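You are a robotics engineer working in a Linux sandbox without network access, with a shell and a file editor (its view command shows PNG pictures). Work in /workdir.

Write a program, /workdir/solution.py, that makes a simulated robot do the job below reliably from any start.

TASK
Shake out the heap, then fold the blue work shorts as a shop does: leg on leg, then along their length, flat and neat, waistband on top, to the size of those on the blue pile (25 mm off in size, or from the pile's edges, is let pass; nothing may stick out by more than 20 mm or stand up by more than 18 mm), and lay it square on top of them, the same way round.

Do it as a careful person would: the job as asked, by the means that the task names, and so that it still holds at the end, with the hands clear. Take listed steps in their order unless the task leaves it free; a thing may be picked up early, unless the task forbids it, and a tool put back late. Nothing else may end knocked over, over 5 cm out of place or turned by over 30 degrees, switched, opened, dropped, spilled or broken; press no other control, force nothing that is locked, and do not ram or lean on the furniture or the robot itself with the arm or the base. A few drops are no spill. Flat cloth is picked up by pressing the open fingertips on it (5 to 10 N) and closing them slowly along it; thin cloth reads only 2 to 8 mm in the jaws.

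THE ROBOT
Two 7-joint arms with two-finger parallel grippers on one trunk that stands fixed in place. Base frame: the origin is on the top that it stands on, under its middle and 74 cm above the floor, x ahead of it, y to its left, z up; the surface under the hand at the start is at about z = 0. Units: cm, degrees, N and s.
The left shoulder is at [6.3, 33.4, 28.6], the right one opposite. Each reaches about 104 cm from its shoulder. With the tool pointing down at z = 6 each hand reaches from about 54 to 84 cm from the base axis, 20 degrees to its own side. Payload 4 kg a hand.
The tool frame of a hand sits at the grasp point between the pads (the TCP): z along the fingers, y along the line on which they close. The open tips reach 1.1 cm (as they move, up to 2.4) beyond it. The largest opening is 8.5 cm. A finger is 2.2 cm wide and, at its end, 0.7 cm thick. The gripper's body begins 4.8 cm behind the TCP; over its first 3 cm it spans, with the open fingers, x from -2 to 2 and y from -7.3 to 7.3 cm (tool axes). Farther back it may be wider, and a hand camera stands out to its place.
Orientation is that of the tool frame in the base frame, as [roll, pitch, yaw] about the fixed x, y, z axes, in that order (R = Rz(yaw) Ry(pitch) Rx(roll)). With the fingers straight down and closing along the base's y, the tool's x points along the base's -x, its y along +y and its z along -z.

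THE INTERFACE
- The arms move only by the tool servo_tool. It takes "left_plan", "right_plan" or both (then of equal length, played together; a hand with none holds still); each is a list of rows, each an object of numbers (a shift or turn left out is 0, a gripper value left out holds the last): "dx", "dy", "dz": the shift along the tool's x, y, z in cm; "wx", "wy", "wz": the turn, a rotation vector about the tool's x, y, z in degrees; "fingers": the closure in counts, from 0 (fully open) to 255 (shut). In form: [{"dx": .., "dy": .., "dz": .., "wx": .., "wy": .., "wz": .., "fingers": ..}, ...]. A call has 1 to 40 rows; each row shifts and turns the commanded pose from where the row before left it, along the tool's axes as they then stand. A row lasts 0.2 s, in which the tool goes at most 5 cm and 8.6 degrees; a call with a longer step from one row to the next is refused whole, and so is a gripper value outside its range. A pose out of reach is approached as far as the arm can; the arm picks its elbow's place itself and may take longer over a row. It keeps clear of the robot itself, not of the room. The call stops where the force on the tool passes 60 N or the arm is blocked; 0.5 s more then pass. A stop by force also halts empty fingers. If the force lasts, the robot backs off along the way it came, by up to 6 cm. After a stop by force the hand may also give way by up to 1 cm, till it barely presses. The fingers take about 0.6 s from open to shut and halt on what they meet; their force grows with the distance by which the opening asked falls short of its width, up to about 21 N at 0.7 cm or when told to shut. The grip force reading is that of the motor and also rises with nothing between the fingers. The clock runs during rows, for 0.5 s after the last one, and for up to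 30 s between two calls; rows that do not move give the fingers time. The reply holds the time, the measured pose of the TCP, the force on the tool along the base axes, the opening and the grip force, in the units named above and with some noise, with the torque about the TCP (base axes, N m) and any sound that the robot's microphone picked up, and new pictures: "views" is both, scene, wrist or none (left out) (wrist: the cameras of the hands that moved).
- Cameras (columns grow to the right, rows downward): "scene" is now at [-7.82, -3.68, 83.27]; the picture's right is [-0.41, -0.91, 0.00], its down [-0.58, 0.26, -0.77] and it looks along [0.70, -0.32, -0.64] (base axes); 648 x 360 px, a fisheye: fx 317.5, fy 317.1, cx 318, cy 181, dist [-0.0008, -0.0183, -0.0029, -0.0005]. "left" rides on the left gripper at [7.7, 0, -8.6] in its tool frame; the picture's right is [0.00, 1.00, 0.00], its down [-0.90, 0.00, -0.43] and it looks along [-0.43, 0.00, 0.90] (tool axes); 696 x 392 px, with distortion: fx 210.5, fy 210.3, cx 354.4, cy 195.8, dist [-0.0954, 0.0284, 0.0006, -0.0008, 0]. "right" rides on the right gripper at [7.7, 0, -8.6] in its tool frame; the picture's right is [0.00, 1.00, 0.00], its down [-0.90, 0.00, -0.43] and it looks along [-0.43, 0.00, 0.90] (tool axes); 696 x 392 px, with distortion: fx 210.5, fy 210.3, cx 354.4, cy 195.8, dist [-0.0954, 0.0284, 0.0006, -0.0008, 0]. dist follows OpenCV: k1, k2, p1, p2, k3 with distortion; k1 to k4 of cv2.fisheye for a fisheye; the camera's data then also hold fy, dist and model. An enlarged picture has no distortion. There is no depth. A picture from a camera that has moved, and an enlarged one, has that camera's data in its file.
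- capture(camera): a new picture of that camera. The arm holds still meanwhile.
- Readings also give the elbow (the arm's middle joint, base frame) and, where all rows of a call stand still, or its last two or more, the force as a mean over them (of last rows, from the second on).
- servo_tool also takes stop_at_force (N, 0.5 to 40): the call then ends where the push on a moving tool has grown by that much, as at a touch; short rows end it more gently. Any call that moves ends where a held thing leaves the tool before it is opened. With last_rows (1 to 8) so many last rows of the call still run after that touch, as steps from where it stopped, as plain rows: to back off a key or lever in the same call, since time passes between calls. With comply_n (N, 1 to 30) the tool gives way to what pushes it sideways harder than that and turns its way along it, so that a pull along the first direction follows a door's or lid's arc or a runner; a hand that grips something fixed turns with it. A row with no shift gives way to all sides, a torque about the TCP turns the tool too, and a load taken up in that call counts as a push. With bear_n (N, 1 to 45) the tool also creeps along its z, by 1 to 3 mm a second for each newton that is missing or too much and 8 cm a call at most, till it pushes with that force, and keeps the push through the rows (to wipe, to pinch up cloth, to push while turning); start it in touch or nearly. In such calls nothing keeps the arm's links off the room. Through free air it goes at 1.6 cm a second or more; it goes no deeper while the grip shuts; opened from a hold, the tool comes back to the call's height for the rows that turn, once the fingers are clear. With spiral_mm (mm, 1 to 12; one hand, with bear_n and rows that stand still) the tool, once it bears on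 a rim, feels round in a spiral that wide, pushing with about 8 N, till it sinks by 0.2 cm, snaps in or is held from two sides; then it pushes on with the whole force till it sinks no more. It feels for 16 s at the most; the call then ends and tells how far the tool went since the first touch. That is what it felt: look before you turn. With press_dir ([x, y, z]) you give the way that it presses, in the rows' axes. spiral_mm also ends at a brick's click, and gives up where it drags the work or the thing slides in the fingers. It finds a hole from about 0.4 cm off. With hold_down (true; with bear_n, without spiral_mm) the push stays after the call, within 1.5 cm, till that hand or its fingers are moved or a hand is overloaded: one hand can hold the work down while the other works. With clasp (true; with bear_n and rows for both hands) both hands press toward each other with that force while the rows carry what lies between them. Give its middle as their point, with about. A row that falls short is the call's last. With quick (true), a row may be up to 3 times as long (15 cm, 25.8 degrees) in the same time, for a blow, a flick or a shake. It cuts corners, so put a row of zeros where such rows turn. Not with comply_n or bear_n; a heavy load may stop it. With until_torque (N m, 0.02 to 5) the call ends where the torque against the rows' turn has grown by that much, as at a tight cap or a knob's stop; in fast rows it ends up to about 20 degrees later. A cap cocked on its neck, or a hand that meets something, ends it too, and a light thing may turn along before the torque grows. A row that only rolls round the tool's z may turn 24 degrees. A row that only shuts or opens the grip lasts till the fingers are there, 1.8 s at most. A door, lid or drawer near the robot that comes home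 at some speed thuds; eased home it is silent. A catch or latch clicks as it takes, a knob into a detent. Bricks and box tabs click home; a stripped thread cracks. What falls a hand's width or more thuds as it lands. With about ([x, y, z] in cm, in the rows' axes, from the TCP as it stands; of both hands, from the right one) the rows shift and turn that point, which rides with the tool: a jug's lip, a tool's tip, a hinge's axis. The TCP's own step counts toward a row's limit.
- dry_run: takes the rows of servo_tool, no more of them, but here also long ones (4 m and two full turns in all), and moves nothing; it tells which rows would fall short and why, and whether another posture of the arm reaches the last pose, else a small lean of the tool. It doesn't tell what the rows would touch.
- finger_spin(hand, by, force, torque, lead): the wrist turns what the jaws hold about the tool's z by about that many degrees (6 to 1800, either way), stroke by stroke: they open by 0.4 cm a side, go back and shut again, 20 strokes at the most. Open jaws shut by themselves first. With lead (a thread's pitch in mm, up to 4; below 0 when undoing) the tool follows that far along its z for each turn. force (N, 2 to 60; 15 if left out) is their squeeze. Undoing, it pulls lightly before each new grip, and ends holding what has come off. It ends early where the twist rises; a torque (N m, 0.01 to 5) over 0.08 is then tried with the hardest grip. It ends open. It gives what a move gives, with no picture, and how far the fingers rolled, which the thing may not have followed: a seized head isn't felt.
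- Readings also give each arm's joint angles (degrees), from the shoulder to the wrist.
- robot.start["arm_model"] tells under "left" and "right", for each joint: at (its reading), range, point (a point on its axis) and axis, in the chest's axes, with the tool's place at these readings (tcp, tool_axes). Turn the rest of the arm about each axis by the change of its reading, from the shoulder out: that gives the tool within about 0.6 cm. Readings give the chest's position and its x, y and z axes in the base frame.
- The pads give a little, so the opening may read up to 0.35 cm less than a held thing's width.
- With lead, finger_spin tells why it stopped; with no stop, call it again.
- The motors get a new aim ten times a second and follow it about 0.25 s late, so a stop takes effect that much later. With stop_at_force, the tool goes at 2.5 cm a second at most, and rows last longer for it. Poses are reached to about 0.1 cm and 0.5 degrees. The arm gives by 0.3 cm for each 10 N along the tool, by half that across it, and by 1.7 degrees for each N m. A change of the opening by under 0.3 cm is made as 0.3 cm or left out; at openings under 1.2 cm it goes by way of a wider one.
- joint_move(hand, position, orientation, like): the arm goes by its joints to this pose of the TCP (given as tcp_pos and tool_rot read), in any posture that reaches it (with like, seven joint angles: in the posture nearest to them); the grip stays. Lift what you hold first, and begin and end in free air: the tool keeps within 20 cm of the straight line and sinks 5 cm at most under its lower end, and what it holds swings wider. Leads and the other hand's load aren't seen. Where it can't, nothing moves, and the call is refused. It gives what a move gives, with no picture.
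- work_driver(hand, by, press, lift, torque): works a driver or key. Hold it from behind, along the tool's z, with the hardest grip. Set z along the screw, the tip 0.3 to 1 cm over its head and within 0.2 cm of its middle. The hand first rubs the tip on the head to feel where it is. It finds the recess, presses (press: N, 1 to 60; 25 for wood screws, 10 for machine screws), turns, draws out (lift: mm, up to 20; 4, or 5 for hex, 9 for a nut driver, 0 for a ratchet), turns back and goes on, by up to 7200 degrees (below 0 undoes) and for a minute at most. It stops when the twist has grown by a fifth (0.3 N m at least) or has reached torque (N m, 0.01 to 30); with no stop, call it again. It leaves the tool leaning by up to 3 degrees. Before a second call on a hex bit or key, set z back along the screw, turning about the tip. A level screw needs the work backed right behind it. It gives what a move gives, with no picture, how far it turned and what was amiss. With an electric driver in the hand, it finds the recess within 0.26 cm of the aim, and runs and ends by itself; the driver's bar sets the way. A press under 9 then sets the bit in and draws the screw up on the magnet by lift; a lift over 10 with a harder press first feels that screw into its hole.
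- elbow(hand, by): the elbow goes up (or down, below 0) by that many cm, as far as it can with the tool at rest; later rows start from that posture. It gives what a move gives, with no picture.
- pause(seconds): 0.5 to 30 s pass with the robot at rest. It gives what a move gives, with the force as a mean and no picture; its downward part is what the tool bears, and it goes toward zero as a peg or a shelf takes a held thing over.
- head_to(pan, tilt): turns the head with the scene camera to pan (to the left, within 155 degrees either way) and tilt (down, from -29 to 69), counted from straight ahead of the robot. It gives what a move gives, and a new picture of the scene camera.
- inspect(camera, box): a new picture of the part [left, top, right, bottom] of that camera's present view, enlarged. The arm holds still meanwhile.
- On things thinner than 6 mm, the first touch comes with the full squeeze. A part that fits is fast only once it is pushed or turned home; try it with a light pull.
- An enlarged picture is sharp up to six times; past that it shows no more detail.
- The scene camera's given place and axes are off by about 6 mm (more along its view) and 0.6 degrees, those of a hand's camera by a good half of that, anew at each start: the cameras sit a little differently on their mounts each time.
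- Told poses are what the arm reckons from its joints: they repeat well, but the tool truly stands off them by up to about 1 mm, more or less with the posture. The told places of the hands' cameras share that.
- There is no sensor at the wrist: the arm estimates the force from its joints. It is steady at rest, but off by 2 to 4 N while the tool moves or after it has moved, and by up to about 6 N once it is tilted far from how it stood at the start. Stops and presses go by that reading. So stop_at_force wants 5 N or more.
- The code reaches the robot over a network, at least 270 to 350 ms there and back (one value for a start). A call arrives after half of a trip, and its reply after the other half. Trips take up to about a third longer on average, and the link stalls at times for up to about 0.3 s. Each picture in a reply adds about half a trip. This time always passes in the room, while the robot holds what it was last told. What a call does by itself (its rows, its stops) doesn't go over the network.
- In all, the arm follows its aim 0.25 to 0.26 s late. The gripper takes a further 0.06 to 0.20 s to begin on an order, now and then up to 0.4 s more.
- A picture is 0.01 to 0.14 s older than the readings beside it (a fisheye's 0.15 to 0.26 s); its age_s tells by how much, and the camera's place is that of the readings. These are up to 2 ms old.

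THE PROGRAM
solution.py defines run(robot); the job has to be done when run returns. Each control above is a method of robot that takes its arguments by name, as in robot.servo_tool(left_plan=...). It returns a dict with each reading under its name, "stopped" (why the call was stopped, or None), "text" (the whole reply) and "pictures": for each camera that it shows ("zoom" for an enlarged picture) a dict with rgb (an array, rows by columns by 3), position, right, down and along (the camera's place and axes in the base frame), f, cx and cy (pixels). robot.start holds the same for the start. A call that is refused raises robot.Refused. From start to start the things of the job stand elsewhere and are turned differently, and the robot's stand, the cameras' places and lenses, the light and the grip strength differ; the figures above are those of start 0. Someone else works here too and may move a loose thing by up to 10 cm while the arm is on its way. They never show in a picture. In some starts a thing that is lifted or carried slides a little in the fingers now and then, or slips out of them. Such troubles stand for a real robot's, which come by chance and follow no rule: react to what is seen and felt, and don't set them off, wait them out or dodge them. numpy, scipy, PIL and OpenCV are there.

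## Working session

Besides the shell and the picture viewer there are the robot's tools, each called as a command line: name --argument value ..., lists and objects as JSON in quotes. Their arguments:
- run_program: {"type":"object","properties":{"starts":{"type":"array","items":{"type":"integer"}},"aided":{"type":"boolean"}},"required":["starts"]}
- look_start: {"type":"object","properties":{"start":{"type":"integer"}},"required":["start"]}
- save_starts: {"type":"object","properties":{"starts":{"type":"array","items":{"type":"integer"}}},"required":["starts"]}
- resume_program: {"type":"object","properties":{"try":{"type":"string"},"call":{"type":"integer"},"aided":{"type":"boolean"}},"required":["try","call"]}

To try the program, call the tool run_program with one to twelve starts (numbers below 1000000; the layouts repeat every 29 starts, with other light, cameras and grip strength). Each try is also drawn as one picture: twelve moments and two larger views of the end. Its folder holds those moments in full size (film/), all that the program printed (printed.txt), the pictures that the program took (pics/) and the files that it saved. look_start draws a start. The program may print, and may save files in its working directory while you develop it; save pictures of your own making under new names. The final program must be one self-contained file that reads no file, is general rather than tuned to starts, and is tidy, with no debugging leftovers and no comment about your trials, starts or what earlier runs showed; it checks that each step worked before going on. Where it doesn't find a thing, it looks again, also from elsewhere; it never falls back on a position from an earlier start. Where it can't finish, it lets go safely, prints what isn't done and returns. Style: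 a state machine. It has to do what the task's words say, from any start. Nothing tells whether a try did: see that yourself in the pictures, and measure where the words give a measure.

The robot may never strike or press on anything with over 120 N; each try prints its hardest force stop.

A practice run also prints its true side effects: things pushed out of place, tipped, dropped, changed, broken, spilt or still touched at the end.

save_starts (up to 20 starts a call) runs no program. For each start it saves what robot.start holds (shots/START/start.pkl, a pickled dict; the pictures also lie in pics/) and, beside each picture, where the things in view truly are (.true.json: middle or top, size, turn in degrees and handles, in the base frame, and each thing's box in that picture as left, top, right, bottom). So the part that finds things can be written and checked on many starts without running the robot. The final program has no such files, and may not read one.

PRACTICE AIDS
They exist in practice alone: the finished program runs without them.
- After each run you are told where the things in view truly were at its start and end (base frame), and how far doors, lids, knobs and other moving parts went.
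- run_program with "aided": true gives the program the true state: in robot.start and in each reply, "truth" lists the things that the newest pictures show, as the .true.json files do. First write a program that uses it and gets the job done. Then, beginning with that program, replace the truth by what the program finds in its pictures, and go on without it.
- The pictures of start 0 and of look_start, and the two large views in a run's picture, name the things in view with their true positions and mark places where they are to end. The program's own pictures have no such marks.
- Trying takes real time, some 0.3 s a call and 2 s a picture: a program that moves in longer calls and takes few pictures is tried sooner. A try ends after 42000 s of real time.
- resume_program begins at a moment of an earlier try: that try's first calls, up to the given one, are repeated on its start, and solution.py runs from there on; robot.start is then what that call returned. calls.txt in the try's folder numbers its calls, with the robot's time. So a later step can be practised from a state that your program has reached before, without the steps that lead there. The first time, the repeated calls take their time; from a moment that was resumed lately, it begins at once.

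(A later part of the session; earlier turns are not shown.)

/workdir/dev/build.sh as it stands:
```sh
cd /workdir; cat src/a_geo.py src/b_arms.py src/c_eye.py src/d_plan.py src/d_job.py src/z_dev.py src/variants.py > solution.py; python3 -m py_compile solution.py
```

```bash
cd /workdir && cat src/c_eye.py src/d_plan.py
```

```text
# ---------------------------------------------------------------- seeing

class View:
    """One picture seen from above: where it shows cloth, and what it can't show.

    Dark rods cover what lies behind them; behind white ones, only what is dark counts as cloth.
    """

    def __init__(self, picture, tone, z, dark_rods, white_rods=()):
        self.picture, self.z = picture, z
        self.light = np.log(picture["rgb"].astype("f4").mean(-1) + 10)
        blue, seen = plan_blueness(picture, z)
        post = (GRID[..., 0] < 12) & (abs(GRID[..., 1]) < 40)
        self.covered = ~seen | post | shadow(picture, dark_rods, z)
        self.hidden = self.covered | shadow(picture, white_rods, z)
        bluish = (blue > tone - 0.075) & (blue < tone + 0.1) & ~self.covered
        light, sure = self.light_at(GRID), bluish & ~self.hidden
        dark = light < (np.median(light[sure]) + 0.35 if sure.any() else 0)
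        bluish = opened(sure | bluish & dark, 0.5)
        self.cloth = grown(opened(bluish & (blue > tone - 0.04), 0.5), 1.0) & bluish

    def light_at(self, points):
        return sample(self.picture, self.light, lifted(points, self.z))[0]

    def cloth_at(self, points):
        return value_at(self.cloth.astype("f4"), points) > 0.5

    def seam(self, line, normals, offsets):
        """How plainly a thin dark seam runs beside a line, for each of its points and each offset."""
        step, rim = offsets[1] - offsets[0], 14
        wider = offsets[0] + step * np.arange(-rim, len(offsets) + rim)
        strip = self.light_at(line[:, None] + wider[:, None] * normals[:, None])
        along, across = np.meshgrid(RES * np.arange(-10, 11), step * np.arange(-rim, rim + 1), indexing="ij")
        best = 0
        for slope in np.arange(-0.16, 0.17, 0.08):
            x = (across - slope * along) / 0.15
            kernel = (x * x - 1) * np.exp(-x * x / 2 - along ** 2 / 3.4)
            kernel -= kernel.mean(1, keepdims=True)
            best = np.maximum(best, cv2.filter2D(strip, -1, 2 * kernel / abs(kernel).sum()))
        return best[:, rim:-rim]


class Eye:
    """The cameras, and what they have found of the table and the pile."""

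    TILT = 52

    def __init__(self, robot, arms):
        self.robot, self.arms = robot, arms
        self.error = np.zeros(6)
        self.pile = None

    def aim(self, pan):
        self.wide = self.arms.read(self.robot.head_to(pan=pan, tilt=self.TILT))["pictures"]["scene"]

    def enlarged(self, camera, wide, points):
        """A new picture of the part of a camera's wide one that holds the points."""
        pixels, _ = project(wide, np.asarray(points, float))
        size = wide["rgb"].shape[1::-1]
        box = np.r_[np.clip(pixels.min(0), 0, np.subtract(size, 20)), np.clip(pixels.max(0), 20, size)]
        reply = self.robot.inspect(camera=camera, box=[int(edge) for edge in box])
        seen_truth(reply)  #DEV
        return reply["pictures"]["zoom"]

    def calibrate(self):
        """Finds how the head camera sits, by looking at the shut jaws in known places."""
        sightings = []
        for x, y, z in ((34, 15, 12), (54, 24, 16)):
            poses = {}
            for hand in HANDS:
                tip = np.array([x, y * SIDE[hand], z], float)
                away = unit((tip - self.wide["position"])[:2])
                poses[hand] = np.r_[tip, bearing(away), -25 * away]
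            self.arms.move(poses, poses, poses, fingers=255)
            for hand in HANDS:
                close = self.enlarged("scene", self.wide, poses[hand][:3] + 7 * np.r_[np.eye(3), -np.eye(3)])
                sightings.append(find_pads(close, self.arms.tcp(hand), self.arms.axes(hand)))
        sightings = [pair for pair in sightings if pair is not None]
        if sightings:
            self.error = camera_error(self.wide, sightings)
        log('calib', len(sightings), self.error.round(2))  #DEV

    def survey(self):
        """Finds the table and the colour of the cloth."""
        self.backdrop = corrected(self.wide, self.error)
        wood, self.tone = tones(self.backdrop)
        hidden = self.head_view(self.wide, 0).hidden
        self.table = filled(find_table(self.backdrop, wood, hidden))
        self.on_wood = depth(self.table)
        self.in_sight = depth(self.table & ~hidden)

    def head_view(self, picture, z):
        return View(corrected(picture, self.error), self.tone, z, self.arms.grippers(), self.arms.links())

    def view(self, z=0.5):
        """A new view of the whole table."""
        reply = self.robot.capture(camera="scene")
        seen_truth(reply)  #DEV
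        return self.head_view(reply["pictures"]["scene"], z)

    def around(self, points, margin, z=0.5):
        """A new, enlarged view of some places."""
        points = np.reshape(points, (-1, 1, 2)) + margin * np.r_[np.eye(2), -np.eye(2)]
        return self.head_view(self.enlarged("scene", self.wide, lifted(points.reshape(-1, 2), 0)), z)

    def from_hand(self, point, z):
        """A view of some cloth from above, by the camera of the nearer hand."""
        arms = self.arms
        hand = min(HANDS, key=lambda hand: dist(point, shoulder(hand)[:2]))
        out = bearing(point - shoulder(hand)[:2])
        pose = aloft(hand, point - 6 * heading(out), 32, out)
        arms.move(*arms.swing(arms.lift(20, [hand]), {hand: pose}), {hand: pose}, fingers=0)
        wide = self.robot.capture(camera=hand)["pictures"][hand]
        picture = self.enlarged(hand, wide, lifted(point + 25 * heading(np.arange(0, 360, 30)).T, z))
        tone = float(np.median(plan_blueness(picture, z)[0][dist(GRID, point) < 5]))
        view = View(picture, tone, z, arms.fingers(hand))
        arms.withdraw([hand])
        return view

    def search(self, find, z):
        """What find(view) finds, if need be with the head turned aside; or None."""
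        found = find(self.view(z))
        for pan in (-25, 25):
            if found is None:
                self.aim(pan)
                found = find(self.view(z))
                self.aim(0)
        return found

    def pieces(self, mask, least):
        """The parts of a mask that lie on the table, largest first."""
        return [part for part in blobs(mask, least) if area(part & self.table) > 0.3 * area(part)]

    def pile_in(self, view):
        """The pile's centre and angle, if some piece of cloth in a view has its outline; or None."""
        parts = self.pieces(view.cloth & ~view.hidden, 250)
        if self.pile is not None:
            parts = [part for part in parts if dist(GRID[part].mean(0), self.pile[0]) < 16]
        misfit, centre, angle = find_pile(view.picture, parts, view.hidden)
        log('pile', round(misfit, 3), np.round(centre, 1), round(angle, 1))  #DEV
        return (centre, angle) if misfit < 0.16 else None

    def note_pile(self, pile):
        self.pile = pile
        shape = placed(FOLDED, *pile)
        self.pile_top = filled(shape)
        self.pile_mask = grown(self.pile_top | filled(cast(self.wide, lifted(shape, PILE_TOP), 0)), 1.5)
        self.off_pile = -depth(self.pile_mask)
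        self.room = np.minimum(self.in_sight, self.off_pile)

    def find_pile(self):
        """Looks for the pile with the head, and else with a hand over each piece of cloth."""
        pile = self.search(self.pile_in, PILE_TOP)
        if pile is None:
            for part in self.pieces(self.view(PILE_TOP).cloth, 250):
                pile = pile or self.pile_in(self.from_hand(GRID[part].mean(0), PILE_TOP))
        if pile is None:
            raise Setback("the pile isn't in sight")
        self.note_pile(pile)

    def look_at_pile(self):
        """Looks closely where the pile now is; the hands must be free."""
        view = self.around([self.pile[0]], 30, PILE_TOP)
        pile = self.pile_in(view)
        if pile is None or area(self.pile_top & view.hidden) > 0.08 * area(self.pile_top):
            view = self.from_hand((pile or self.pile)[0], PILE_TOP)
            pile = self.pile_in(view) or pile
            show('pile', view, None, poly=placed(FOLDED, *(pile or self.pile)), z=PILE_TOP)  #DEV
        if pile is not None:
            self.note_pile(pile)

    def pile_moved(self, view):
        """Whether a view shows the pile elsewhere than it was; its new place is then noted."""
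        pile = self.pile_in(view)
        if pile is None or dist(pile[0], self.pile[0]) < 3 and abs(wrap(pile[1] - self.pile[1])) < 10:
            return False
        self.note_pile(pile)
        return True

    def free(self, points, margin):
        """Whether points all lie on the table, in sight and off the pile."""
        return bool(np.all(value_at(self.in_sight, points) > margin - 1.5)
                    and np.all(value_at(self.off_pile, points) > margin))

    def shorts_in(self, view):
        """The largest piece of cloth beside the pile in a view, or None."""
        beside = view.cloth & ~self.pile_mask
        parts = self.pieces(opened(beside, 0.75), 25)
        return binary_fill_holes(grown(parts[0], 1.0) & beside) if parts else None

    def shorts(self, view):
        """The shorts in a view, as far as they lie beside the pile."""
        mask = self.shorts_in(view)
        if mask is None:
            raise Setback("the shorts aren't where they were laid")
        return mask

    def shorts_uncut(self, view):
        """The shorts in a view, together with the pile if they touch it."""
        beside = self.shorts(view)
        return binary_fill_holes(max(blobs(opened(view.cloth, 0.75), 20), key=lambda part: area(part & beside)))

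    def hanging_length(self, view, hand):
        """How far the cloth hangs down from a hand, seen on an upright plane through it."""
        picture, (x, y, top) = view.picture, self.arms.poses[hand][:3]
        across = heading(bearing((x, y) - picture["position"][:2]) + 90)
        heights, offsets = np.arange(8, top - 22, 0.5), np.arange(-12, 12.1, 0.5)
        plane = np.array([lifted((x, y) + offsets[:, None] * across, z) for z in heights])
        now, before = (sample(p, blueness(p), plane)[0] for p in (picture, self.backdrop))
        behind = cast(picture, plane, 0)
        wood = (value_at(self.on_wood, behind) > 1) & (behind[..., 0] < CORNER[0])
        cloth = ((abs(now - self.tone) < 0.06) & (wood | (before < now - 0.05))
                 & (value_at(self.off_pile, behind) > 0))
        rows = np.flatnonzero(cv2.erode(cloth.astype("u1"), np.ones((3, 3))).any(1))
        return float(top - heights[rows[0]]) if len(rows) else 28.0


# ---------------------------------------------------------------- reading the shorts

class Spot:
    """A frame on the table in which the shorts lie, or are to lie."""

    def __init__(self, origin, angle, cost=0.0):
        self.origin, self.angle, self.cost = origin, float(angle), cost
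        self.way = heading(angle)

    def at(self, u, v):
        return placed(np.stack(np.broadcast_arrays(u, v), -1), self.origin, self.angle)

    def local(self, points):
        return local(points, self.origin, self.angle)


def front(points, along):
    """The middling least first coordinate of the points, over steps along the second axis."""
    return float(np.median([points[abs(points[:, 1] - v) < 0.3, 0].min(initial=99) for v in along]))


def tail_grip(mask, way, keen):
    """A small pinch at the corner of the cloth that points a given way.

    A right-angled corner counts as lying keen cm farther out than it does.
    """
    kernel = disc(4).astype("f4")
    cover = cv2.filter2D(mask.astype("f4"), -1, kernel / kernel.sum())
    points = GRID[mask]
    apex = points[(points @ way - 4 * keen * np.maximum(cover[mask], 0.2)).argmax()]
    inward = unit(points[dist(points, apex) < 6].mean(0) - apex)
    return Grip(apex + 2.4 * inward, bearing(inward), 6.0)


class Band:
    """The longest straight piece of waistband, known by its seam, along the border of some cloth.

    The cloth runs on from it roughly along the given angle. It is cornered if
    it ends in two true corners, and whole if these are the waist's width apart.
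    """

    def __init__(self, view, mask, ignored, angle):
        rim, normals = border(mask)
        plain = median_filter(view.seam(rim, normals, np.arange(3.2, 6.1, 0.08)).max(1), 9, mode="wrap")
        marked = (plain > 0.035) & (value_at((ignored | grown(view.covered, 2)).astype("f4"), rim) < 0.5)
        best = np.zeros(len(rim), bool)
        for way in heading(angle + np.arange(-40, 41, 5)).T:
            facing = marked & (normals @ way > 0.88)
            for u in np.unique(np.round(rim[facing] @ way)):
                best = max(best, facing & (abs(rim @ way - u) < 2), key=np.sum)
        self.length = float(dist(rim, np.roll(rim, 1, 0))[best].sum())
        self.corners, self.cornered, self.whole = {}, False, False
        log('band', round(self.length, 1))  #DEV
        if self.length < 8:
            return
        facing = np.degrees(np.arctan2(normals[:, 1], normals[:, 0]))
        turn = wrap(np.roll(facing, -10) - np.roll(facing, 10))
        way, points, turns = unit(normals[best].mean(0)), GRID[mask], []
        for hand in HANDS:
            out = SIDE[hand] * heading(bearing(way) + 90)
            end = (np.where(best, rim @ out, -np.inf).argmax() + np.arange(-24, 25)) % len(rim)
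            sharpest = end[turn[end].argmax()]
            near = points[dist(points, rim[sharpest]).argsort()[:150]]
            self.corners[hand] = near[(near @ (out - way)).argmax()]
            turns.append(turn[sharpest])
        left, right = self.corners.values()
        self.middle, self.width, self.angle = (left + right) / 2, dist(left, right), bearing(left - right) - 90
        if self.length > 20 and self.width < WAIST + 2.6:
            self.cornered = min(turns) > 48 and self.width > WAIST - 6.5
            self.whole = self.width > WAIST - (3.1 if self.cornered else 1.1)
        log('  width %.1f turns %s off %.0f cornered %s whole %s' % (self.width, np.round(turns), wrap(self.angle - angle), self.cornered, self.whole))  #DEV


def band_seam(view, spot):
    """How plain the seam across a halved waist is, and how far from the spot's origin its two ends run."""
    vs, us = np.arange(3, 15.1, RES), np.arange(1.5, 12, 0.08)
    plain = view.seam(spot.at(0, vs), np.tile(spot.way, (len(vs), 1)), us)
    plain = cv2.dilate(plain, np.ones((1, 5)))
    return max((np.median(plain[np.arange(len(vs)), np.linspace(a, b, len(vs)).round().astype(int)]), us[a], us[b])
               for a in range(0, len(us), 2) for b in range(max(a - 40, 0), min(a + 41, len(us)), 2))


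def gap_at(view, spot, u, v):
    """The middle and the width of the bare wood that lies near v across a spot at u."""
    vs = v + np.arange(-12, 12.1, RES)
    cloth = view.cloth_at(spot.at(u, vs))
    bare = vs[~cloth & (abs(vs - v) < 4)]
    if len(bare) < 2:
        return v, 0.0
    inside = bare[abs(bare - v).argmin()]
    right, left = vs[cloth & (vs < inside)].max(initial=vs[0]), vs[cloth & (vs > inside)].min(initial=vs[-1])
    return (right + left) / 2, left - right


def leg_ends(view, spot):
    """Where the gap between two open legs runs, and how far from the waist each ends beside it; or None."""
    v, width = gap_at(view, spot, 36, 0)
    if not 0 < width < 13 or abs(v) > 4 or gap_at(view, spot, 21, v)[1] > 0:
        return None
    us, ends = np.arange(36, 52, RES), []
    for side in (-1, 1):
        lanes = v + side * (width / 2 + np.arange(2.5, 5.6, 0.5))
        bare = ~view.cloth_at(spot.at(us[:, None], lanes))
        ends.append(float(np.median(us[np.r_[bare[:-1], [lanes == lanes]].argmax(0)])))
    return v, ends


# ---------------------------------------------------------------- where to work

SPOTS = np.stack(np.meshgrid(np.arange(14, 86.0, 1.5), np.arange(-63, 66.0, 1.5)), -1).reshape(-1, 2)


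@functools.lru_cache(maxsize=None)
def lean_table(z):
    """The outward lean that the tips need at a height, by distance from the shoulder and way of leaning."""
    amounts = np.arange(-60, 81.0, 2)
    tips = shoulder("left") * [1, 1, 0] + lifted(np.arange(0.5, 130)[:, None] * [1, 0], z)
    leans = heading(np.arange(0, 91, 5)).T[:, None] * amounts[:, None]
    costs = 30 * posture("left", tips[:, None, None], leans)[0] + abs(amounts)
    return np.minimum(costs.min(-1), 150) * np.sign(amounts[costs.argmin(-1)] + 0.1)


def lean_needed(hand, points, z, yaw):
    """The lean of a hand at points; given a yaw, it may lean only along that."""
    d = points - shoulder(hand)[:2]
    out = np.degrees(np.arctan2(d[:, 1], d[:, 0]))
    off = 0 * out if yaw is None else wrap(yaw - out, 180)
    amount = lean_table(z)[np.minimum(np.hypot(*d.T), 129).astype(int), np.round(abs(off) / 5).astype(int)]
    return (amount * heading(out + off)).T


def effort(hand, points, z=1, yaw=None):
    """The cost of having a hand at points."""
    lean, (x, y) = np.hypot(*lean_needed(hand, points, z, yaw).T), points.T
    ease = (lean / 16) ** 2 if yaw is not None else (lean / (26 + 0.4 * z)) ** 4
    return (ease + 0.5 * short_of(dist(points, shoulder(hand)[:2]), 27)
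            + short_of(dist(points, shoulder(OTHER[hand])[:2]), 22)
            + 0.2 * short_of(x, 22) + 2 * short_of(x, 17) + short_of(64, abs(y)))


def efforts(places, z=1, yaw=None):
    """The cost of having both hands at places by hand, with the arms clear of each other."""
    clear, wrists = [], []
    for hand in HANDS:
        root = shoulder(OTHER[hand])[:2]
        arm, tip = places[OTHER[hand]] - root, places[hand] - root
        clear.append(SIDE[hand] * (arm[:, 0] * tip[:, 1] - arm[:, 1] * tip[:, 0]) / (np.hypot(*arm.T) + 1e-9))
        wrists.append(places[hand] - HAND * np.radians(lean_needed(hand, places[hand], z, yaw)))
    return (sum(effort(hand, places[hand], z, yaw) for hand in HANDS)
            + 1.5 * short_of(np.maximum(*clear), 18) + 1.5 * short_of(dist(*wrists), 16))


def abreast(at, u, span):
    return {hand: at(u, SIDE[hand] * span / 2) for hand in HANDS}


def endwise(at, v, waist_hand):
    """The hands' places on the shorts' middle line, one at the waist and one at the hems."""
    return {waist_hand: at(2.2, v), OTHER[waist_hand]: at(LENGTH - 3.2, v)}


def best_spots(cost, angles):
    """For each angle the spot with the least cost(at, angle); at(u, v) is that point of each choice."""
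    spots = []
    for angle in angles:
        costs = cost(lambda u, v: SPOTS + placed((u, v), (0, 0), angle), angle)
        spots.append(Spot(SPOTS[costs.argmin()], angle, costs.min()))
    return spots


def turning(a, b):
    turn = abs(wrap(a - b))
    return 0.01 * turn + 0.05 * short_of(60, turn) + 0.5 * short_of(110, turn)


class Plan:
    """Where each step is done: on bare wood, in sight and in easy reach."""

    def __init__(self, eye):
        self.eye = eye
        self.tail = {hand: min(best_spots(functools.partial(self.tail_cost, hand),
                                          SIDE[hand] * np.arange(0, 131, 10)), key=lambda spot: spot.cost)
                     for hand in HANDS}
        angles = np.arange(-110, 111, 5)
        band = [(-lag, v) for lag in (28, 32, 36) for v in (-19, -9, 0, 9, 19)]
        pairs = best_spots(functools.partial(self.pair_cost, band), angles)
        choices = []
        for hand in HANDS:
            halves = best_spots(functools.partial(self.halved_cost, hand), angles)
            for wide in best_spots(functools.partial(self.open_cost, hand), angles):
                def total(spot):
                    return spot.cost + turning(spot.angle, wide.angle)
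                pair, halved = min(pairs, key=total), min(halves, key=total)
                choices.append((wide.cost + total(pair) + total(halved), hand, pair, wide, halved))
        _, self.waist_hand, self.pair, self.open, self.halved = min(choices, key=lambda choice: choice[0])
        log('plan', self.waist_hand, *[(s.origin.round().tolist(), s.angle, round(float(s.cost), 1)) for s in (*self.tail.values(), self.pair, self.open, self.halved)])  #DEV

    def tight(self, points, margin):
        return short_of(value_at(self.eye.room, points), margin)

    def overhang(self, points, margin):
        return short_of(value_at(self.eye.on_wood, points), margin)

    def near_pile(self, points, margin):
        return short_of(value_at(self.eye.off_pile, points), margin)

    def tail_cost(self, holder, at, angle):
        """The shorts hang over the origin and are trailed along the first axis."""
        eye = np.asarray(self.eye.wide["position"])[:2]
        start, tail, end = at(0, 0), at(14, 0), at(TRAIL_PATH[-1][0], 0)
        behind = sum(self.near_pile(eye + k * (start - eye), 5) for k in (1.2, 1.4, 1.6))
        return (self.tight(at(4, 0), 8) + 2 * self.tight(tail, 9) + self.tight(tail, 12) + self.tight(at(24, 0), 8)
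                + 0.3 * behind + self.overhang(at(30, 0), 10) + 0.1 * self.overhang(end, 0)
                + 0.2 * self.near_pile(at(34, 0), 6)
                + effort(holder, start, 79) + efforts({holder: end, OTHER[holder]: tail}, 30)
                + effort(OTHER[holder], tail, 1, angle) + short_of(tail[:, 0], 30) + short_of(start[:, 0], 28)
                + 0.02 * abs(angle - 70 * SIDE[holder]))

    def pair_cost(self, marks, at, angle):
        """The hands end abreast of the origin; what hangs from them lands behind it, on the marks."""
        lands = 8 * sum(self.tight(at(u, v), 4.5) for u, v in marks) / len(marks)
        lands += 0.08 * sum(self.near_pile(at(-18, v), 0) for v in (-18, 0, 18))
        lag = -np.mean(marks, axis=0)[0]
        regrips = sum(efforts({hand: at(-34, 12 * SIDE[hand]), OTHER[hand]: at(0, -26 * SIDE[hand])})
                      for hand in HANDS)
        return (lands + sum(0.3 * self.overhang(at(0, v), -4) for v in (-26, 26)) + self.overhang(at(0, 0), 5)
                + efforts(abreast(at, 0, 52), 10) + efforts(abreast(at, -PAIR_PATH[0][0], 52), 50)
                + efforts(abreast(at, -lag, 33), 1, angle) + 0.3 * regrips)

    def pair_for(self, marks):
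        """The best spot for cloth that is known to land on these marks."""
        spot = min(best_spots(functools.partial(self.pair_cost, marks), np.arange(-70, 71, 10)),
                   key=lambda spot: spot.cost + turning(spot.angle, self.open.angle))
        log('pair', np.round(np.mean(marks, 0)), spot.origin, spot.angle, round(spot.cost, 1))  #DEV
        return spot

    def open_cost(self, waist_hand, at, angle):
        """The origin is the middle of the waistband; the legs lie along the first axis."""
        lands = (sum(self.tight(at(1, v), 3) for v in (-19, -10, 0, 10, 19))
                 + sum(2 * self.tight(at(LENGTH - 1, v), 3) + self.tight(at(28, v / 2), 4) for v in (-7, 7))
                 + sum(0.3 * self.overhang(at(u, v), -3) + 0.15 * self.near_pile(at(u, v), -2)
                       for u in (25, 43) for v in (-27, -16, 16, 27)))
        return (lands + 0.5 * efforts(abreast(at, 2, 31), 1, angle) + efforts(abreast(at, 48, 31), 46)
                + efforts(endwise(at, 0, waist_hand), 1, angle))

    def halved_cost(self, waist_hand, at, angle):
        """The origin is the waist end of the middle fold; the side seams lie to the left."""
        lands = (sum(2 * self.tight(at(u, v), 2.5) for u, v in ((0, 0), (0, 19), (13, 0), (13, 22), (26, 0), (26, 26)))
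                 + sum(0.3 * self.tight(at(u, v), 1.5) + 0.7 * self.tight(at(u, v), -5) + self.near_pile(at(u, v), -1)
                       for u in (36, LENGTH) for v in (2, 15, 28))
                 + 0.2 * self.near_pile(at(38, 34), 0))
        return (lands + 0.7 * efforts(endwise(at, 0, waist_hand), 1, angle)
                + efforts(endwise(at, 32, waist_hand), 30)
                + efforts({"left": at(CROSS_FOLD, 24), "right": at(CROSS_FOLD, 2.5)}, 1, angle + 90)
                + turning(angle, self.eye.pile[1] - 90))
```

```bash
cd /workdir && cat src/a_geo.py src/z_dev.py dev/brief.py
```

```text
"""Shake out a pair of shorts, fold them twice and lay them on the pile.

Units are cm and degrees, in the robot's base frame.
"""
import functools
import itertools

import cv2
import numpy as np
from scipy.ndimage import binary_fill_holes, gaussian_filter1d, map_coordinates, median_filter
from scipy.optimize import least_squares
from scipy.spatial.transform import Rotation

HANDS = ("left", "right")
SIDE = {"left": 1, "right": -1}
OTHER = {"left": "right", "right": "left"}

# Outline of a folded pair: first axis from the middle fold to the side seam,
# second axis from the cross fold to the waistband.
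FOLDED = np.array([(-15.5, -12.4), (11.2, -12.7), (13.4, 6.5), (5.7, 6.7),
                   (3.7, 9.7), (3.7, 13.8), (-15.1, 14.0)])
PILE_SIZE, PILE_TOP = (31.7, 27.8), 3.2
WAIST, LENGTH = 37.4, 45.7          # of the shorts when they lie open
TIP = 2.4           # the shut fingertips reach this far beyond the tool point


# ---------------------------------------------------------------- geometry

def unit(v):
    v = np.asarray(v, float)
    return v / (np.linalg.norm(v) + 1e-12)


def dist(a, b):
    return np.linalg.norm(np.asarray(a, float) - b, axis=-1)


def heading(angle):
    return np.array([np.cos(np.radians(angle)), np.sin(np.radians(angle))])


def bearing(v):
    return float(np.degrees(np.arctan2(v[1], v[0])))


def wrap(angle, period=360):
    return (angle + period / 2) % period - period / 2


def short_of(value, least):
    return np.maximum(least - value, 0)


def placed(shape, origin, angle):
    """Points of a shape whose first axis is laid along the given angle."""
    shape = np.asarray(shape, float)
    return (np.asarray(origin) + shape[..., :1] * heading(angle)
            + shape[..., 1:] * heading(angle + 90))


def local(points, origin, angle):
    """The inverse of placed()."""
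    d = np.asarray(points, float) - origin
    return np.stack([d @ heading(angle), d @ heading(angle + 90)], -1)


def lifted(points, z):
    points = np.asarray(points, float)
    return np.concatenate([points, np.full(points.shape[:-1] + (1,), float(z))], -1)


def outline(polygon, spacing=0.5):
    """Evenly spaced points round a polygon."""
    ends = zip(polygon, np.roll(polygon, -1, 0))
    return np.vstack([np.linspace(a, b, max(1, int(dist(a, b) / spacing)), endpoint=False)
                      for a, b in ends])


# ---------------------------------------------------------------- plan grid

RES = 0.25
CORNER = np.array([105.0, 95.0])
GRID = np.stack(np.meshgrid(CORNER[0] - RES * np.arange(440),
                            CORNER[1] - RES * np.arange(760), indexing="ij"), -1)


def cell(points):
    """Column and row of points in the plan grid."""
    return ((CORNER - np.asarray(points, float)) / RES)[..., ::-1]


def value_at(field, points):
    c = cell(points).reshape(-1, 2)
    values = map_coordinates(field, [c[:, 1], c[:, 0]], order=1, mode="nearest")
    return values.reshape(np.shape(points)[:-1])


def disc(radius):
    size = 2 * int(round(radius / RES)) + 1
    return cv2.getStructuringElement(cv2.MORPH_ELLIPSE, (size, size))


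def depth(mask):
    """Signed distance to a mask's border, positive inside."""
    inside = cv2.distanceTransform(mask.astype("u1"), cv2.DIST_L2, 5)
    outside = cv2.distanceTransform((~mask).astype("u1"), cv2.DIST_L2, 5)
    return RES * np.clip(np.where(mask, inside - 0.5, 0.5 - outside), -999, 999)


def grown(mask, by):
    return depth(mask) > -by


def opened(mask, radius):
    return cv2.morphologyEx(mask.astype("u1"), cv2.MORPH_OPEN, disc(radius)) > 0


def filled(polygon):
    mask = np.zeros(GRID.shape[:2], "u1")
    cv2.fillPoly(mask, [np.round(cell(polygon) * 8).astype("i4")], 1, shift=3)
    return mask > 0


def border(mask):
    """Evenly spaced points round a mask, and the inward normals there."""
    rings = cv2.findContours(mask.astype("u1"), cv2.RETR_EXTERNAL, cv2.CHAIN_APPROX_NONE)[0]
    columns, rows = max(rings, key=len)[::4, 0].T
    points = gaussian_filter1d(outline(GRID[rows, columns], RES), 6, axis=0, mode="wrap")
    along = np.roll(points, -1, 0) - np.roll(points, 1, 0)
    return points, along[:, ::-1] * [-1, 1] / (np.linalg.norm(along, axis=1, keepdims=True) + 1e-9)


def area(mask):
    return mask.sum() * RES ** 2


def blobs(mask, least):
    """The connected parts of a mask with at least that area, largest first."""
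    _, labels, stats, _ = cv2.connectedComponentsWithStats(mask.astype("u1"))
    order = 1 + np.argsort(-stats[1:, 4])
    return [labels == i for i in order if stats[i, 4] * RES ** 2 >= least]


# ---------------------------------------------------------------- pictures

def project(picture, points):
    """Pixels of points in a picture, and which of them lie inside it."""
    d = np.asarray(points, float) - picture["position"]
    x, y, z = (d @ np.asarray(picture[axis]) for axis in ("right", "down", "along"))
    k = picture.get("dist")
    if k is not None and picture.get("model") == "fisheye":
        r = np.hypot(x, y) + 1e-9
        t = np.arctan2(r, z)
        gain = t * np.polyval([k[3], k[2], k[1], k[0], 1], t * t) / r
        u, v, seen = x * gain, y * gain, t < 1.1
    else:
        seen = z > 0.5
        u, v = x / np.maximum(z, 0.5), y / np.maximum(z, 0.5)
        if k is not None:
            r2 = u * u + v * v
            seen = seen & (r2 < 5)
            gain = np.polyval([k[4], k[1], k[0], 1], r2)
            u, v = (u * gain + 2 * k[2] * u * v + k[3] * (r2 + 2 * u * u),
                    v * gain + 2 * k[3] * u * v + k[2] * (r2 + 2 * v * v))
    u = u * picture["f"] + picture["cx"]
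    v = v * picture.get("fy", picture["f"]) + picture["cy"]
    rows, columns = picture["rgb"].shape[:2]
    seen = seen & (u >= 0) & (u <= columns - 1) & (v >= 0) & (v <= rows - 1)
    return np.stack([u, v], -1), seen


def sample(picture, image, points):
    """An image's values where its picture shows a 2-d array of points."""
    pixels, seen = project(picture, points)
    pixels = np.where(seen[..., None], pixels, -9).astype("f4")
    return cv2.remap(image, pixels[..., 0], pixels[..., 1], cv2.INTER_LINEAR), seen


def blueness(picture, blur=1.0):
    rgb = cv2.GaussianBlur(picture["rgb"].astype("f4"), (0, 0), blur)
    return (rgb[..., 2] - rgb[..., 0]) / (rgb.sum(-1) + 15)


def plan_blueness(picture, z):
    return sample(picture, blueness(picture), lifted(GRID, z))


def cast(picture, points, z):
    """Where the camera's rays through points meet the level z."""
    eye = np.asarray(picture["position"], float)
    d = np.asarray(points, float) - eye
    return eye[:2] + d[..., :2] * ((z - eye[2]) / np.minimum(d[..., 2:], -1.0))


def corrected(picture, error):
    """A picture with its camera moved by a shift and a turn in its own axes."""
    axes = np.array([picture[axis] for axis in ("right", "down", "along")], float).T
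    right, down, along = (axes @ Rotation.from_rotvec(error[3:], degrees=True).as_matrix()).T
    return dict(picture, position=picture["position"] + axes @ error[:3],
                right=right, down=down, along=along)


def find_pads(picture, tcp, axes):
    """A point on the shut jaws and the point where the picture seems to show it.

    The mark is the pair of light pads between the dark fingers.
    """
    step = 0.05
    face = np.sign(axes[:, 0] @ (picture["position"] - tcp))
    origin = tcp + TIP * axes[:, 2] + 1.1 * face * axes[:, 0]
    z, y = np.meshgrid(np.arange(-4.2, -0.9, step), np.arange(-1.15, 1.16, step), indexing="ij")
    mark = ((z > -3.6) & (abs(y) > 0.07) & (abs(y) < 0.58)).astype("f4")
    z, y = np.meshgrid(np.arange(-7.2, 2.1, step), np.arange(-4.15, 4.16, step), indexing="ij")
    points = origin + z[..., None] * axes[:, 2] + y[..., None] * axes[:, 1]
    grey, _ = sample(picture, picture["rgb"].astype("f4").mean(-1), points)
    match = cv2.matchTemplate(grey, cv2.GaussianBlur(mark, (0, 0), 1.2), cv2.TM_CCOEFF_NORMED)
    _, best, _, (column, row) = cv2.minMaxLoc(match)
    if best < 0.8:
        return None
    return origin, origin + (row * step - 3) * axes[:, 2] + (column * step - 3) * axes[:, 1]


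def camera_error(view, sightings):
    """The mounting error that explains where the pads were seen."""
    def misfit(error):
        moved = corrected(view, error)
        off = [project(moved, true)[0] - project(view, seen)[0] for true, seen in sightings]
        return np.r_[np.ravel(off) / 0.3, error / [0.6, 0.6, 1.2, 0.6, 0.6, 0.6]]
    return least_squares(misfit, np.zeros(6), loss="soft_l1", f_scale=3).x


def tones(picture):
    """The blueness of the table's wood and of the cloth."""
    blue, seen = plan_blueness(picture, 0)
    wood = float(np.percentile(blue[seen & (dist(GRID, (26, 0)) < 12)], 40))
    near = seen & (GRID[..., 0] > 18) & (dist(GRID, (0, 0)) < 90)
    cloth = opened(near & (blue > wood + 0.17) & (blue < wood + 0.33), 5)
    return wood, float(np.percentile(blue[cloth], 60)) if cloth.any() else wood + 0.23


def find_table(picture, wood, hidden):
    """The corners of the table top: the rectangle best lined by steps from wood to dark."""
    blue, seen = plan_blueness(picture, 0)
    red = cv2.GaussianBlur(picture["rgb"][..., 0].astype("f4"), (0, 0), 0.7)
    light = sample(picture, np.log(red + 10), lifted(GRID, 0))[0]
    layers = np.dstack([light, blue, seen & ~hidden]).astype("f4")
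    along, across = np.arange(-20, 115.0), np.arange(-95, 96.0)
    lattice = np.stack(np.meshgrid(along, across, indexing="ij"), -1)
    fits = []
    for angle in np.arange(-70, 70.1, 1):
        where = cell(placed(lattice, (0, 0), angle)).astype("f4")
        turned = cv2.remap(layers, where, None, cv2.INTER_LINEAR)

        def edge(way, axis):
            inner, outer = np.roll(turned, way, axis), np.roll(turned, -way, axis)
            step = np.clip((inner[..., 0] - outer[..., 0]) / 0.25, 0, 1)
            counts = (inner[..., 1] < wood + 0.06) & (np.roll(outer, -way, axis)[..., 1] < wood + 0.17)
            return (step * counts - 0.2) * inner[..., 2] * outer[..., 2]

        lefts = np.where(across > 10, edge(1, 1).cumsum(0), -99)
        rights = np.where(across < -10, edge(-1, 1).cumsum(0), -99)
        fronts = edge(1, 0).cumsum(1)
        rows, left, right = np.arange(len(along)), lefts.argmax(1), rights.argmax(1)
        score = lefts[rows, left] + rights[rows, right] + fronts[rows, left] - fronts[rows, right]
        far = np.where(along > 45, score, -99).argmax()
        fits.append((score[far], angle, along[far], across[left[far]], across[right[far]]))
    _, angle, far, left, right = max(fits)
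    return placed([(-20, right), (far, right), (far, left), (-20, left)], (0, 0), angle)


def fit_outline(shape, mask, hidden, guesses, foot=None):
    """The (misfit, origin, angle) of a shape whose border best follows a mask's.

    The misfit is the share of the area in which the two differ. For a thick
    thing, foot tells where the picture shows the lower end of its sides.
    """
    field, blind = depth(mask), depth(hidden)
    rim = outline(shape)

    def offsets(x):
        points = placed(rim, x[:2], x[2])
        off = value_at(field, points)
        if foot is not None:
            off = np.minimum(off, value_at(field, foot(points)))
        return np.where(value_at(blind, points) > -1, 0.3, off)

    def misfit(x):
        return area((filled(placed(shape, x[:2], x[2])) ^ mask) & ~hidden) / max(area(mask), 1)

    fits = [least_squares(offsets, guess, loss="cauchy", f_scale=0.5, max_nfev=25).x
            for guess in sorted(guesses, key=misfit)[:5]]
    best = min(fits, key=misfit)
    return misfit(best), best[:2], wrap(best[2])


def find_pile(picture, parts, hidden):
    """The (misfit, centre, angle) of the pile, from the pieces of cloth seen at its top's level."""
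    def foot(points):
        return cast(picture, lifted(points, PILE_TOP / 2), PILE_TOP)

    fits = [(1.0, np.zeros(2), 0.0)]
    for part in parts:
        part = binary_fill_holes(part)
        middle = GRID[part].mean(0)
        guesses = [np.r_[middle - placed((-2.5, -1), (0, 0), a), a] for a in range(0, 360, 10)]
        fits.append(fit_outline(FOLDED, part, hidden, guesses, foot))
    return min(fits, key=lambda fit: fit[0])


def shadow(picture, rods, z):
    """What rods (end, end, radius) hide of the level z in a picture."""
    eye = np.asarray(picture["position"], float)
    rays = lifted(GRID[::2, ::2], z) - eye
    rays /= np.linalg.norm(rays, axis=-1, keepdims=True)
    hidden = np.zeros(rays.shape[:2], bool)
    for a, b, radius in rods:
        for point in np.linspace(a, b, 2 + int(dist(a, b) / 4)) - eye:
            hidden |= rays @ point > np.sqrt(max(point @ point - radius ** 2, 0))
    return hidden.repeat(2, 0).repeat(2, 1)


# ---- development hooks
import os, time, traceback
_D = {'n': 0, 't0': time.time(), 'truth': None, 'f': None}
def log(*a):
    _D['f'] = _D['f'] or open('log.txt', 'w'); _D['f'].write(' '.join(map(str, a)) + '\n'); _D['f'].flush()
def seen_truth(reply):
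    for t in reply.get('truth') or []:
        if t['name'] == 'blue work shorts': _D['truth'] = t
        if t['name'].startswith('folded') and t['centre'][2] > 1.8 and _D['job'].eye.pile:
            a = _D['job'].eye.pile[1]; _D['pile'] = np.array(t['centre'][:2]), a + wrap(t['yaw'] - a, 180)
def note(tag):
    L = _D['job'].arms.reply; P = _D['job'].arms.poses
    log(tag, 't', L['time'], 'cpu', round(time.time() - _D['t0']), *[f"| {h[0]} {P[h].round(1).tolist()} F{np.round(L[h+'_ft_force']).astype(int).tolist()} w{L[h+'_width']} J{np.round(L[h+'_joint angles']).astype(int).tolist()}".replace(', ', ',') for h in HANDS])
def tell():
    t = _D['truth']
    if t: log('   T', t['own_corners'], 'neck', t['neck'], 'top', t['top_z'], 'open', t['lies_open'], 'box', [c[:2] for c in t['corners']])
def show(tag, view, mask, pts=(), grips=None, poly=None, z=0.5):
    _D['n'] += 1; p = view.picture; S = 2
    G = cv2.resize(GRID.astype('f4'), None, fx=S, fy=S, interpolation=cv2.INTER_LINEAR)
    im, ok = sample(p, p['rgb'], lifted(G, z)); im = np.clip(im * (125 / np.median(im[ok])), 0, 255).astype('u1')
    c = lambda q: tuple(int(v) for v in cell(q) * S + 0.5)
    if mask is not None:
        cv2.drawContours(im, [k * S for k in cv2.findContours(mask.astype('u1'), 0, 1)[0]], -1, (0, 200, 0), 1)
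    for q in pts: cv2.circle(im, c(q), 4, (255, 0, 255), 1)
    for g in (grips or {}).values():
        q, yaw = g.place, g.yaw
        for s in (1, -1):
            m = q + s * g.opening / 2 * heading(yaw + 90); cv2.line(im, c(m - 1.1 * heading(yaw)), c(m + 1.1 * heading(yaw)), (255, 255, 255), 2)
    if poly is not None: cv2.polylines(im, [np.array([c(q) for q in poly])], True, (255, 80, 80), 1)
    if _D['truth']:
        for i, q in enumerate(_D['truth']['own_corners']): cv2.circle(im, c(q[:2]), 2, (255, 0, 0) if i < 2 else (255, 255, 0), -1)
    m = mask if mask is not None and mask.any() else filled(poly)
    mid = (GRID[m].min(0) + GRID[m].max(0)) / 2; x, y = c(mid); H = 280 if tag not in ('final', 'placed', 'pile', 'done') else 190
    im = cv2.copyMakeBorder(im, H, H, H, H, 0)[y:y + 2 * H, x:x + 2 * H]
    cv2.imwrite('v%02d_%s.jpg' % (_D['n'], tag), im[..., ::-1]); note('show ' + tag); tell()
def side_look(job, tag):
    a = job.arms; mid = (a.poses['left'][:3] + a.poses['right'][:3]) / 2 - [0, 0, 12]
    p = job.eye.enlarged('scene', job.eye.wide, mid + 24 * np.r_[np.eye(3), -np.eye(3)]); _D['n'] += 1
    cv2.imwrite('v%02d_%s.jpg' % (_D['n'], tag), p['rgb'][..., ::-1]); note(tag); tell()
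def final_look(job, tag):
    c, a = job.eye.pile; v = job.eye.around([c], 27, z=4.2)
    show(tag, v, None, poly=placed([(-15.85, -13.9), (15.85, -13.9), (15.85, 13.9), (-15.85, 13.9)], c, a), z=4.2)
    t = _D['truth']
    c, a = _D.get('pile') or (c, a)
    if t:
        log('FINAL', tag, 'own', local(np.array(t['own_corners'] + [t['neck']])[:, :2], c, a).round(1).tolist(), 'z', [q[2] for q in t['own_corners']], 'top', t['top_z'], 'quad', local(np.array(t['corners'])[:, :2], c, a).round(1).tolist())
def top_look(job, marks):
    job.eye.enlarged('scene', job.eye.wide, lifted(job.eye.pile[0] + [[-20, -20], [20, 20], [20, -20], [-20, 20]], 3))
    if _D['truth']: log('PAT', list(marks.values()), _D['truth']['top_z'])
VAR = {}
def begin(job):
    _D['job'] = job; st = int(os.getcwd().split('start')[-1]); job.random = np.random.default_rng(st)
    VAR.update(VARIANTS.get(st, VARIANTS['*'])); log('VAR', VAR)
_run = run
def run(robot):
    try: _run(robot)
    except Exception: log(traceback.format_exc()); raise
"""Compact log: states, grips against the true corners."""
import sys,re,glob,json,numpy as np
N=['H0','H1','W0','W1']
for d in sorted(glob.glob(f'/workdir/runs/{sys.argv[1]}_start*'),key=lambda d:int(d.split('start')[-1])):
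    if len(sys.argv)>2 and d.split('start')[-1] not in sys.argv[2:]: continue
    L=open(d+'/log.txt').read().split('\n'); out=[]
    for i,l in enumerate(L):
        if l.startswith(('hang L','show pair','show apex','whang','hhang','fhang','show open','show halved')):
            t=re.search(r' t ([\d.]+)',l).group(1); s=l.split(' t ')[0].replace('show ','').replace('hang L ','L')+'@'+t.split('.')[0]
            if L[i+1].startswith('   T'):
                C=np.array(json.loads(L[i+1][5:].split(' neck')[0]))
                for h,p,w in re.findall(r'\| ([lr]) (\[[^]]*\]) F\S+ w([\d.]+)',l):
                    if float(w)<2: p=np.array(json.loads(p))[:3]; k=np.linalg.norm(C-p,axis=1); s+=f' {h}:{N[k.argmin()]}+{k.min():.0f}/{w}'
                if l.startswith('hang'): s+=' trueL%.0f'%(79-min(C[:2,2].min()-3,C[2:,2].min()))
                if l.startswith(('show open','show halved')): s+=' open'+re.search(r'open ([\d.]+)',L[i+1]).group(1)+' top'+re.search(r'top ([\d.]+)',L[i+1]).group(1)
            out.append(s)
        elif l.startswith('span'): out.append('s'+l.split()[1])
        elif l.startswith(('SETBACK','SHORT')): out.append(l[:75])
        elif l.startswith(('LAY','FINAL','pair ','Trace','GIVE','NOTE')): out.append(l.replace('.0,',',').replace('.0]',']').replace(', ',','))
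    print('##',d.split('start')[-1],' | '.join(out))
```

```bash
cd /workdir && cat > src/variants.py <<'E'
BASE = dict(limit=420, quit=1, long=51, wsweep=1.5, hstretch=0.8, hfit=0.14, hseam=2.2, fopen=5.2, finset=2.5, fback=1.5, fsweep=0.0, pat=0.7)
VARIANTS = {'*': BASE}
for _i, _s in enumerate([1, 2, 3, 5, 7, 10, 13, 16, 18, 21, 0, 19]):
    VARIANTS[_s] = dict(BASE, hstretch=(0.6, 1.2)[_i % 2], pat=(0.7, 0.3)[_i // 2 % 2], fsweep=(0, 2.0)[_i % 3 == 1], wsweep=(0.5, 2.5)[_i // 3 % 2])
E
sh dev/build.sh && timeout 500 python3 dev/mock.py 12 2>&1 | tail -30
```

```text
The shorts lie folded on the pile.
12 plan left ([28.0, -14.0], 80.0, 3.0) ([28.0, 15.0], -80.0, 2.1) ([66.0, -16.0], 10.0, 1.7) ([34.0, 6.0], -75.0, 5.3) ([16.0, -12.0], -60.0, 9.6)
  MOCK strain 1.8 gap 22.6 roll 79 ['move', 'carry', 'lay_pair'] [19. -2. 56.] [ 26. -45.  56.]
apex ['left', 'right'] ['left', 'right']
pair [-32.   0.] [ 68.  -13.5] 10.0 1.1
  MOCK strain 0.0 gap 1.5 roll 137 ['move', 'lay', 'lay_open'] [50.  9.  4.] [18.  1.  4.]
  MOCK strain 0.0 gap 11.0 roll 138 ['release', 'lay_open', 'run'] [49. 11.  4.] [17.  2.  4.]
  MOCK strain 0.0 gap 10.6 roll 138 ['move', 'withdraw', 'lay_open'] [40. 56. 28.] [ 40. -56.  28.]
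NOTE ends 0.0 [44.5, 44.5]
NOTE gap 6.5 at 41.4 0.0
NOTE gap 2.5 at 41.4 0.0
NOTE halved 0.018 [ 15.5 -12. ] -60.0 area 1070 seam [0.285 4.38  4.38 ]
  MOCK strain 0.2 gap -9.4 roll 90 ['move', 'reach', 'pinch'] [ 49. -24.   4.] [ 31. -33.   3.]
  MOCK strain 0.1 gap -9.4 roll 90 ['pinch', 'lay_on_pile', 'run'] [ 49. -24.   4.] [ 31. -33.   3.]
  MOCK strain 0.4 gap -9.4 roll 90 ['move', 'carry', 'lay_on_pile'] [55. 18. 39.] [39.  4. 39.]
NOTE done [-15.8 -12.3] [12.8 14.2] seam [0.285 4.7   4.22 ]
```

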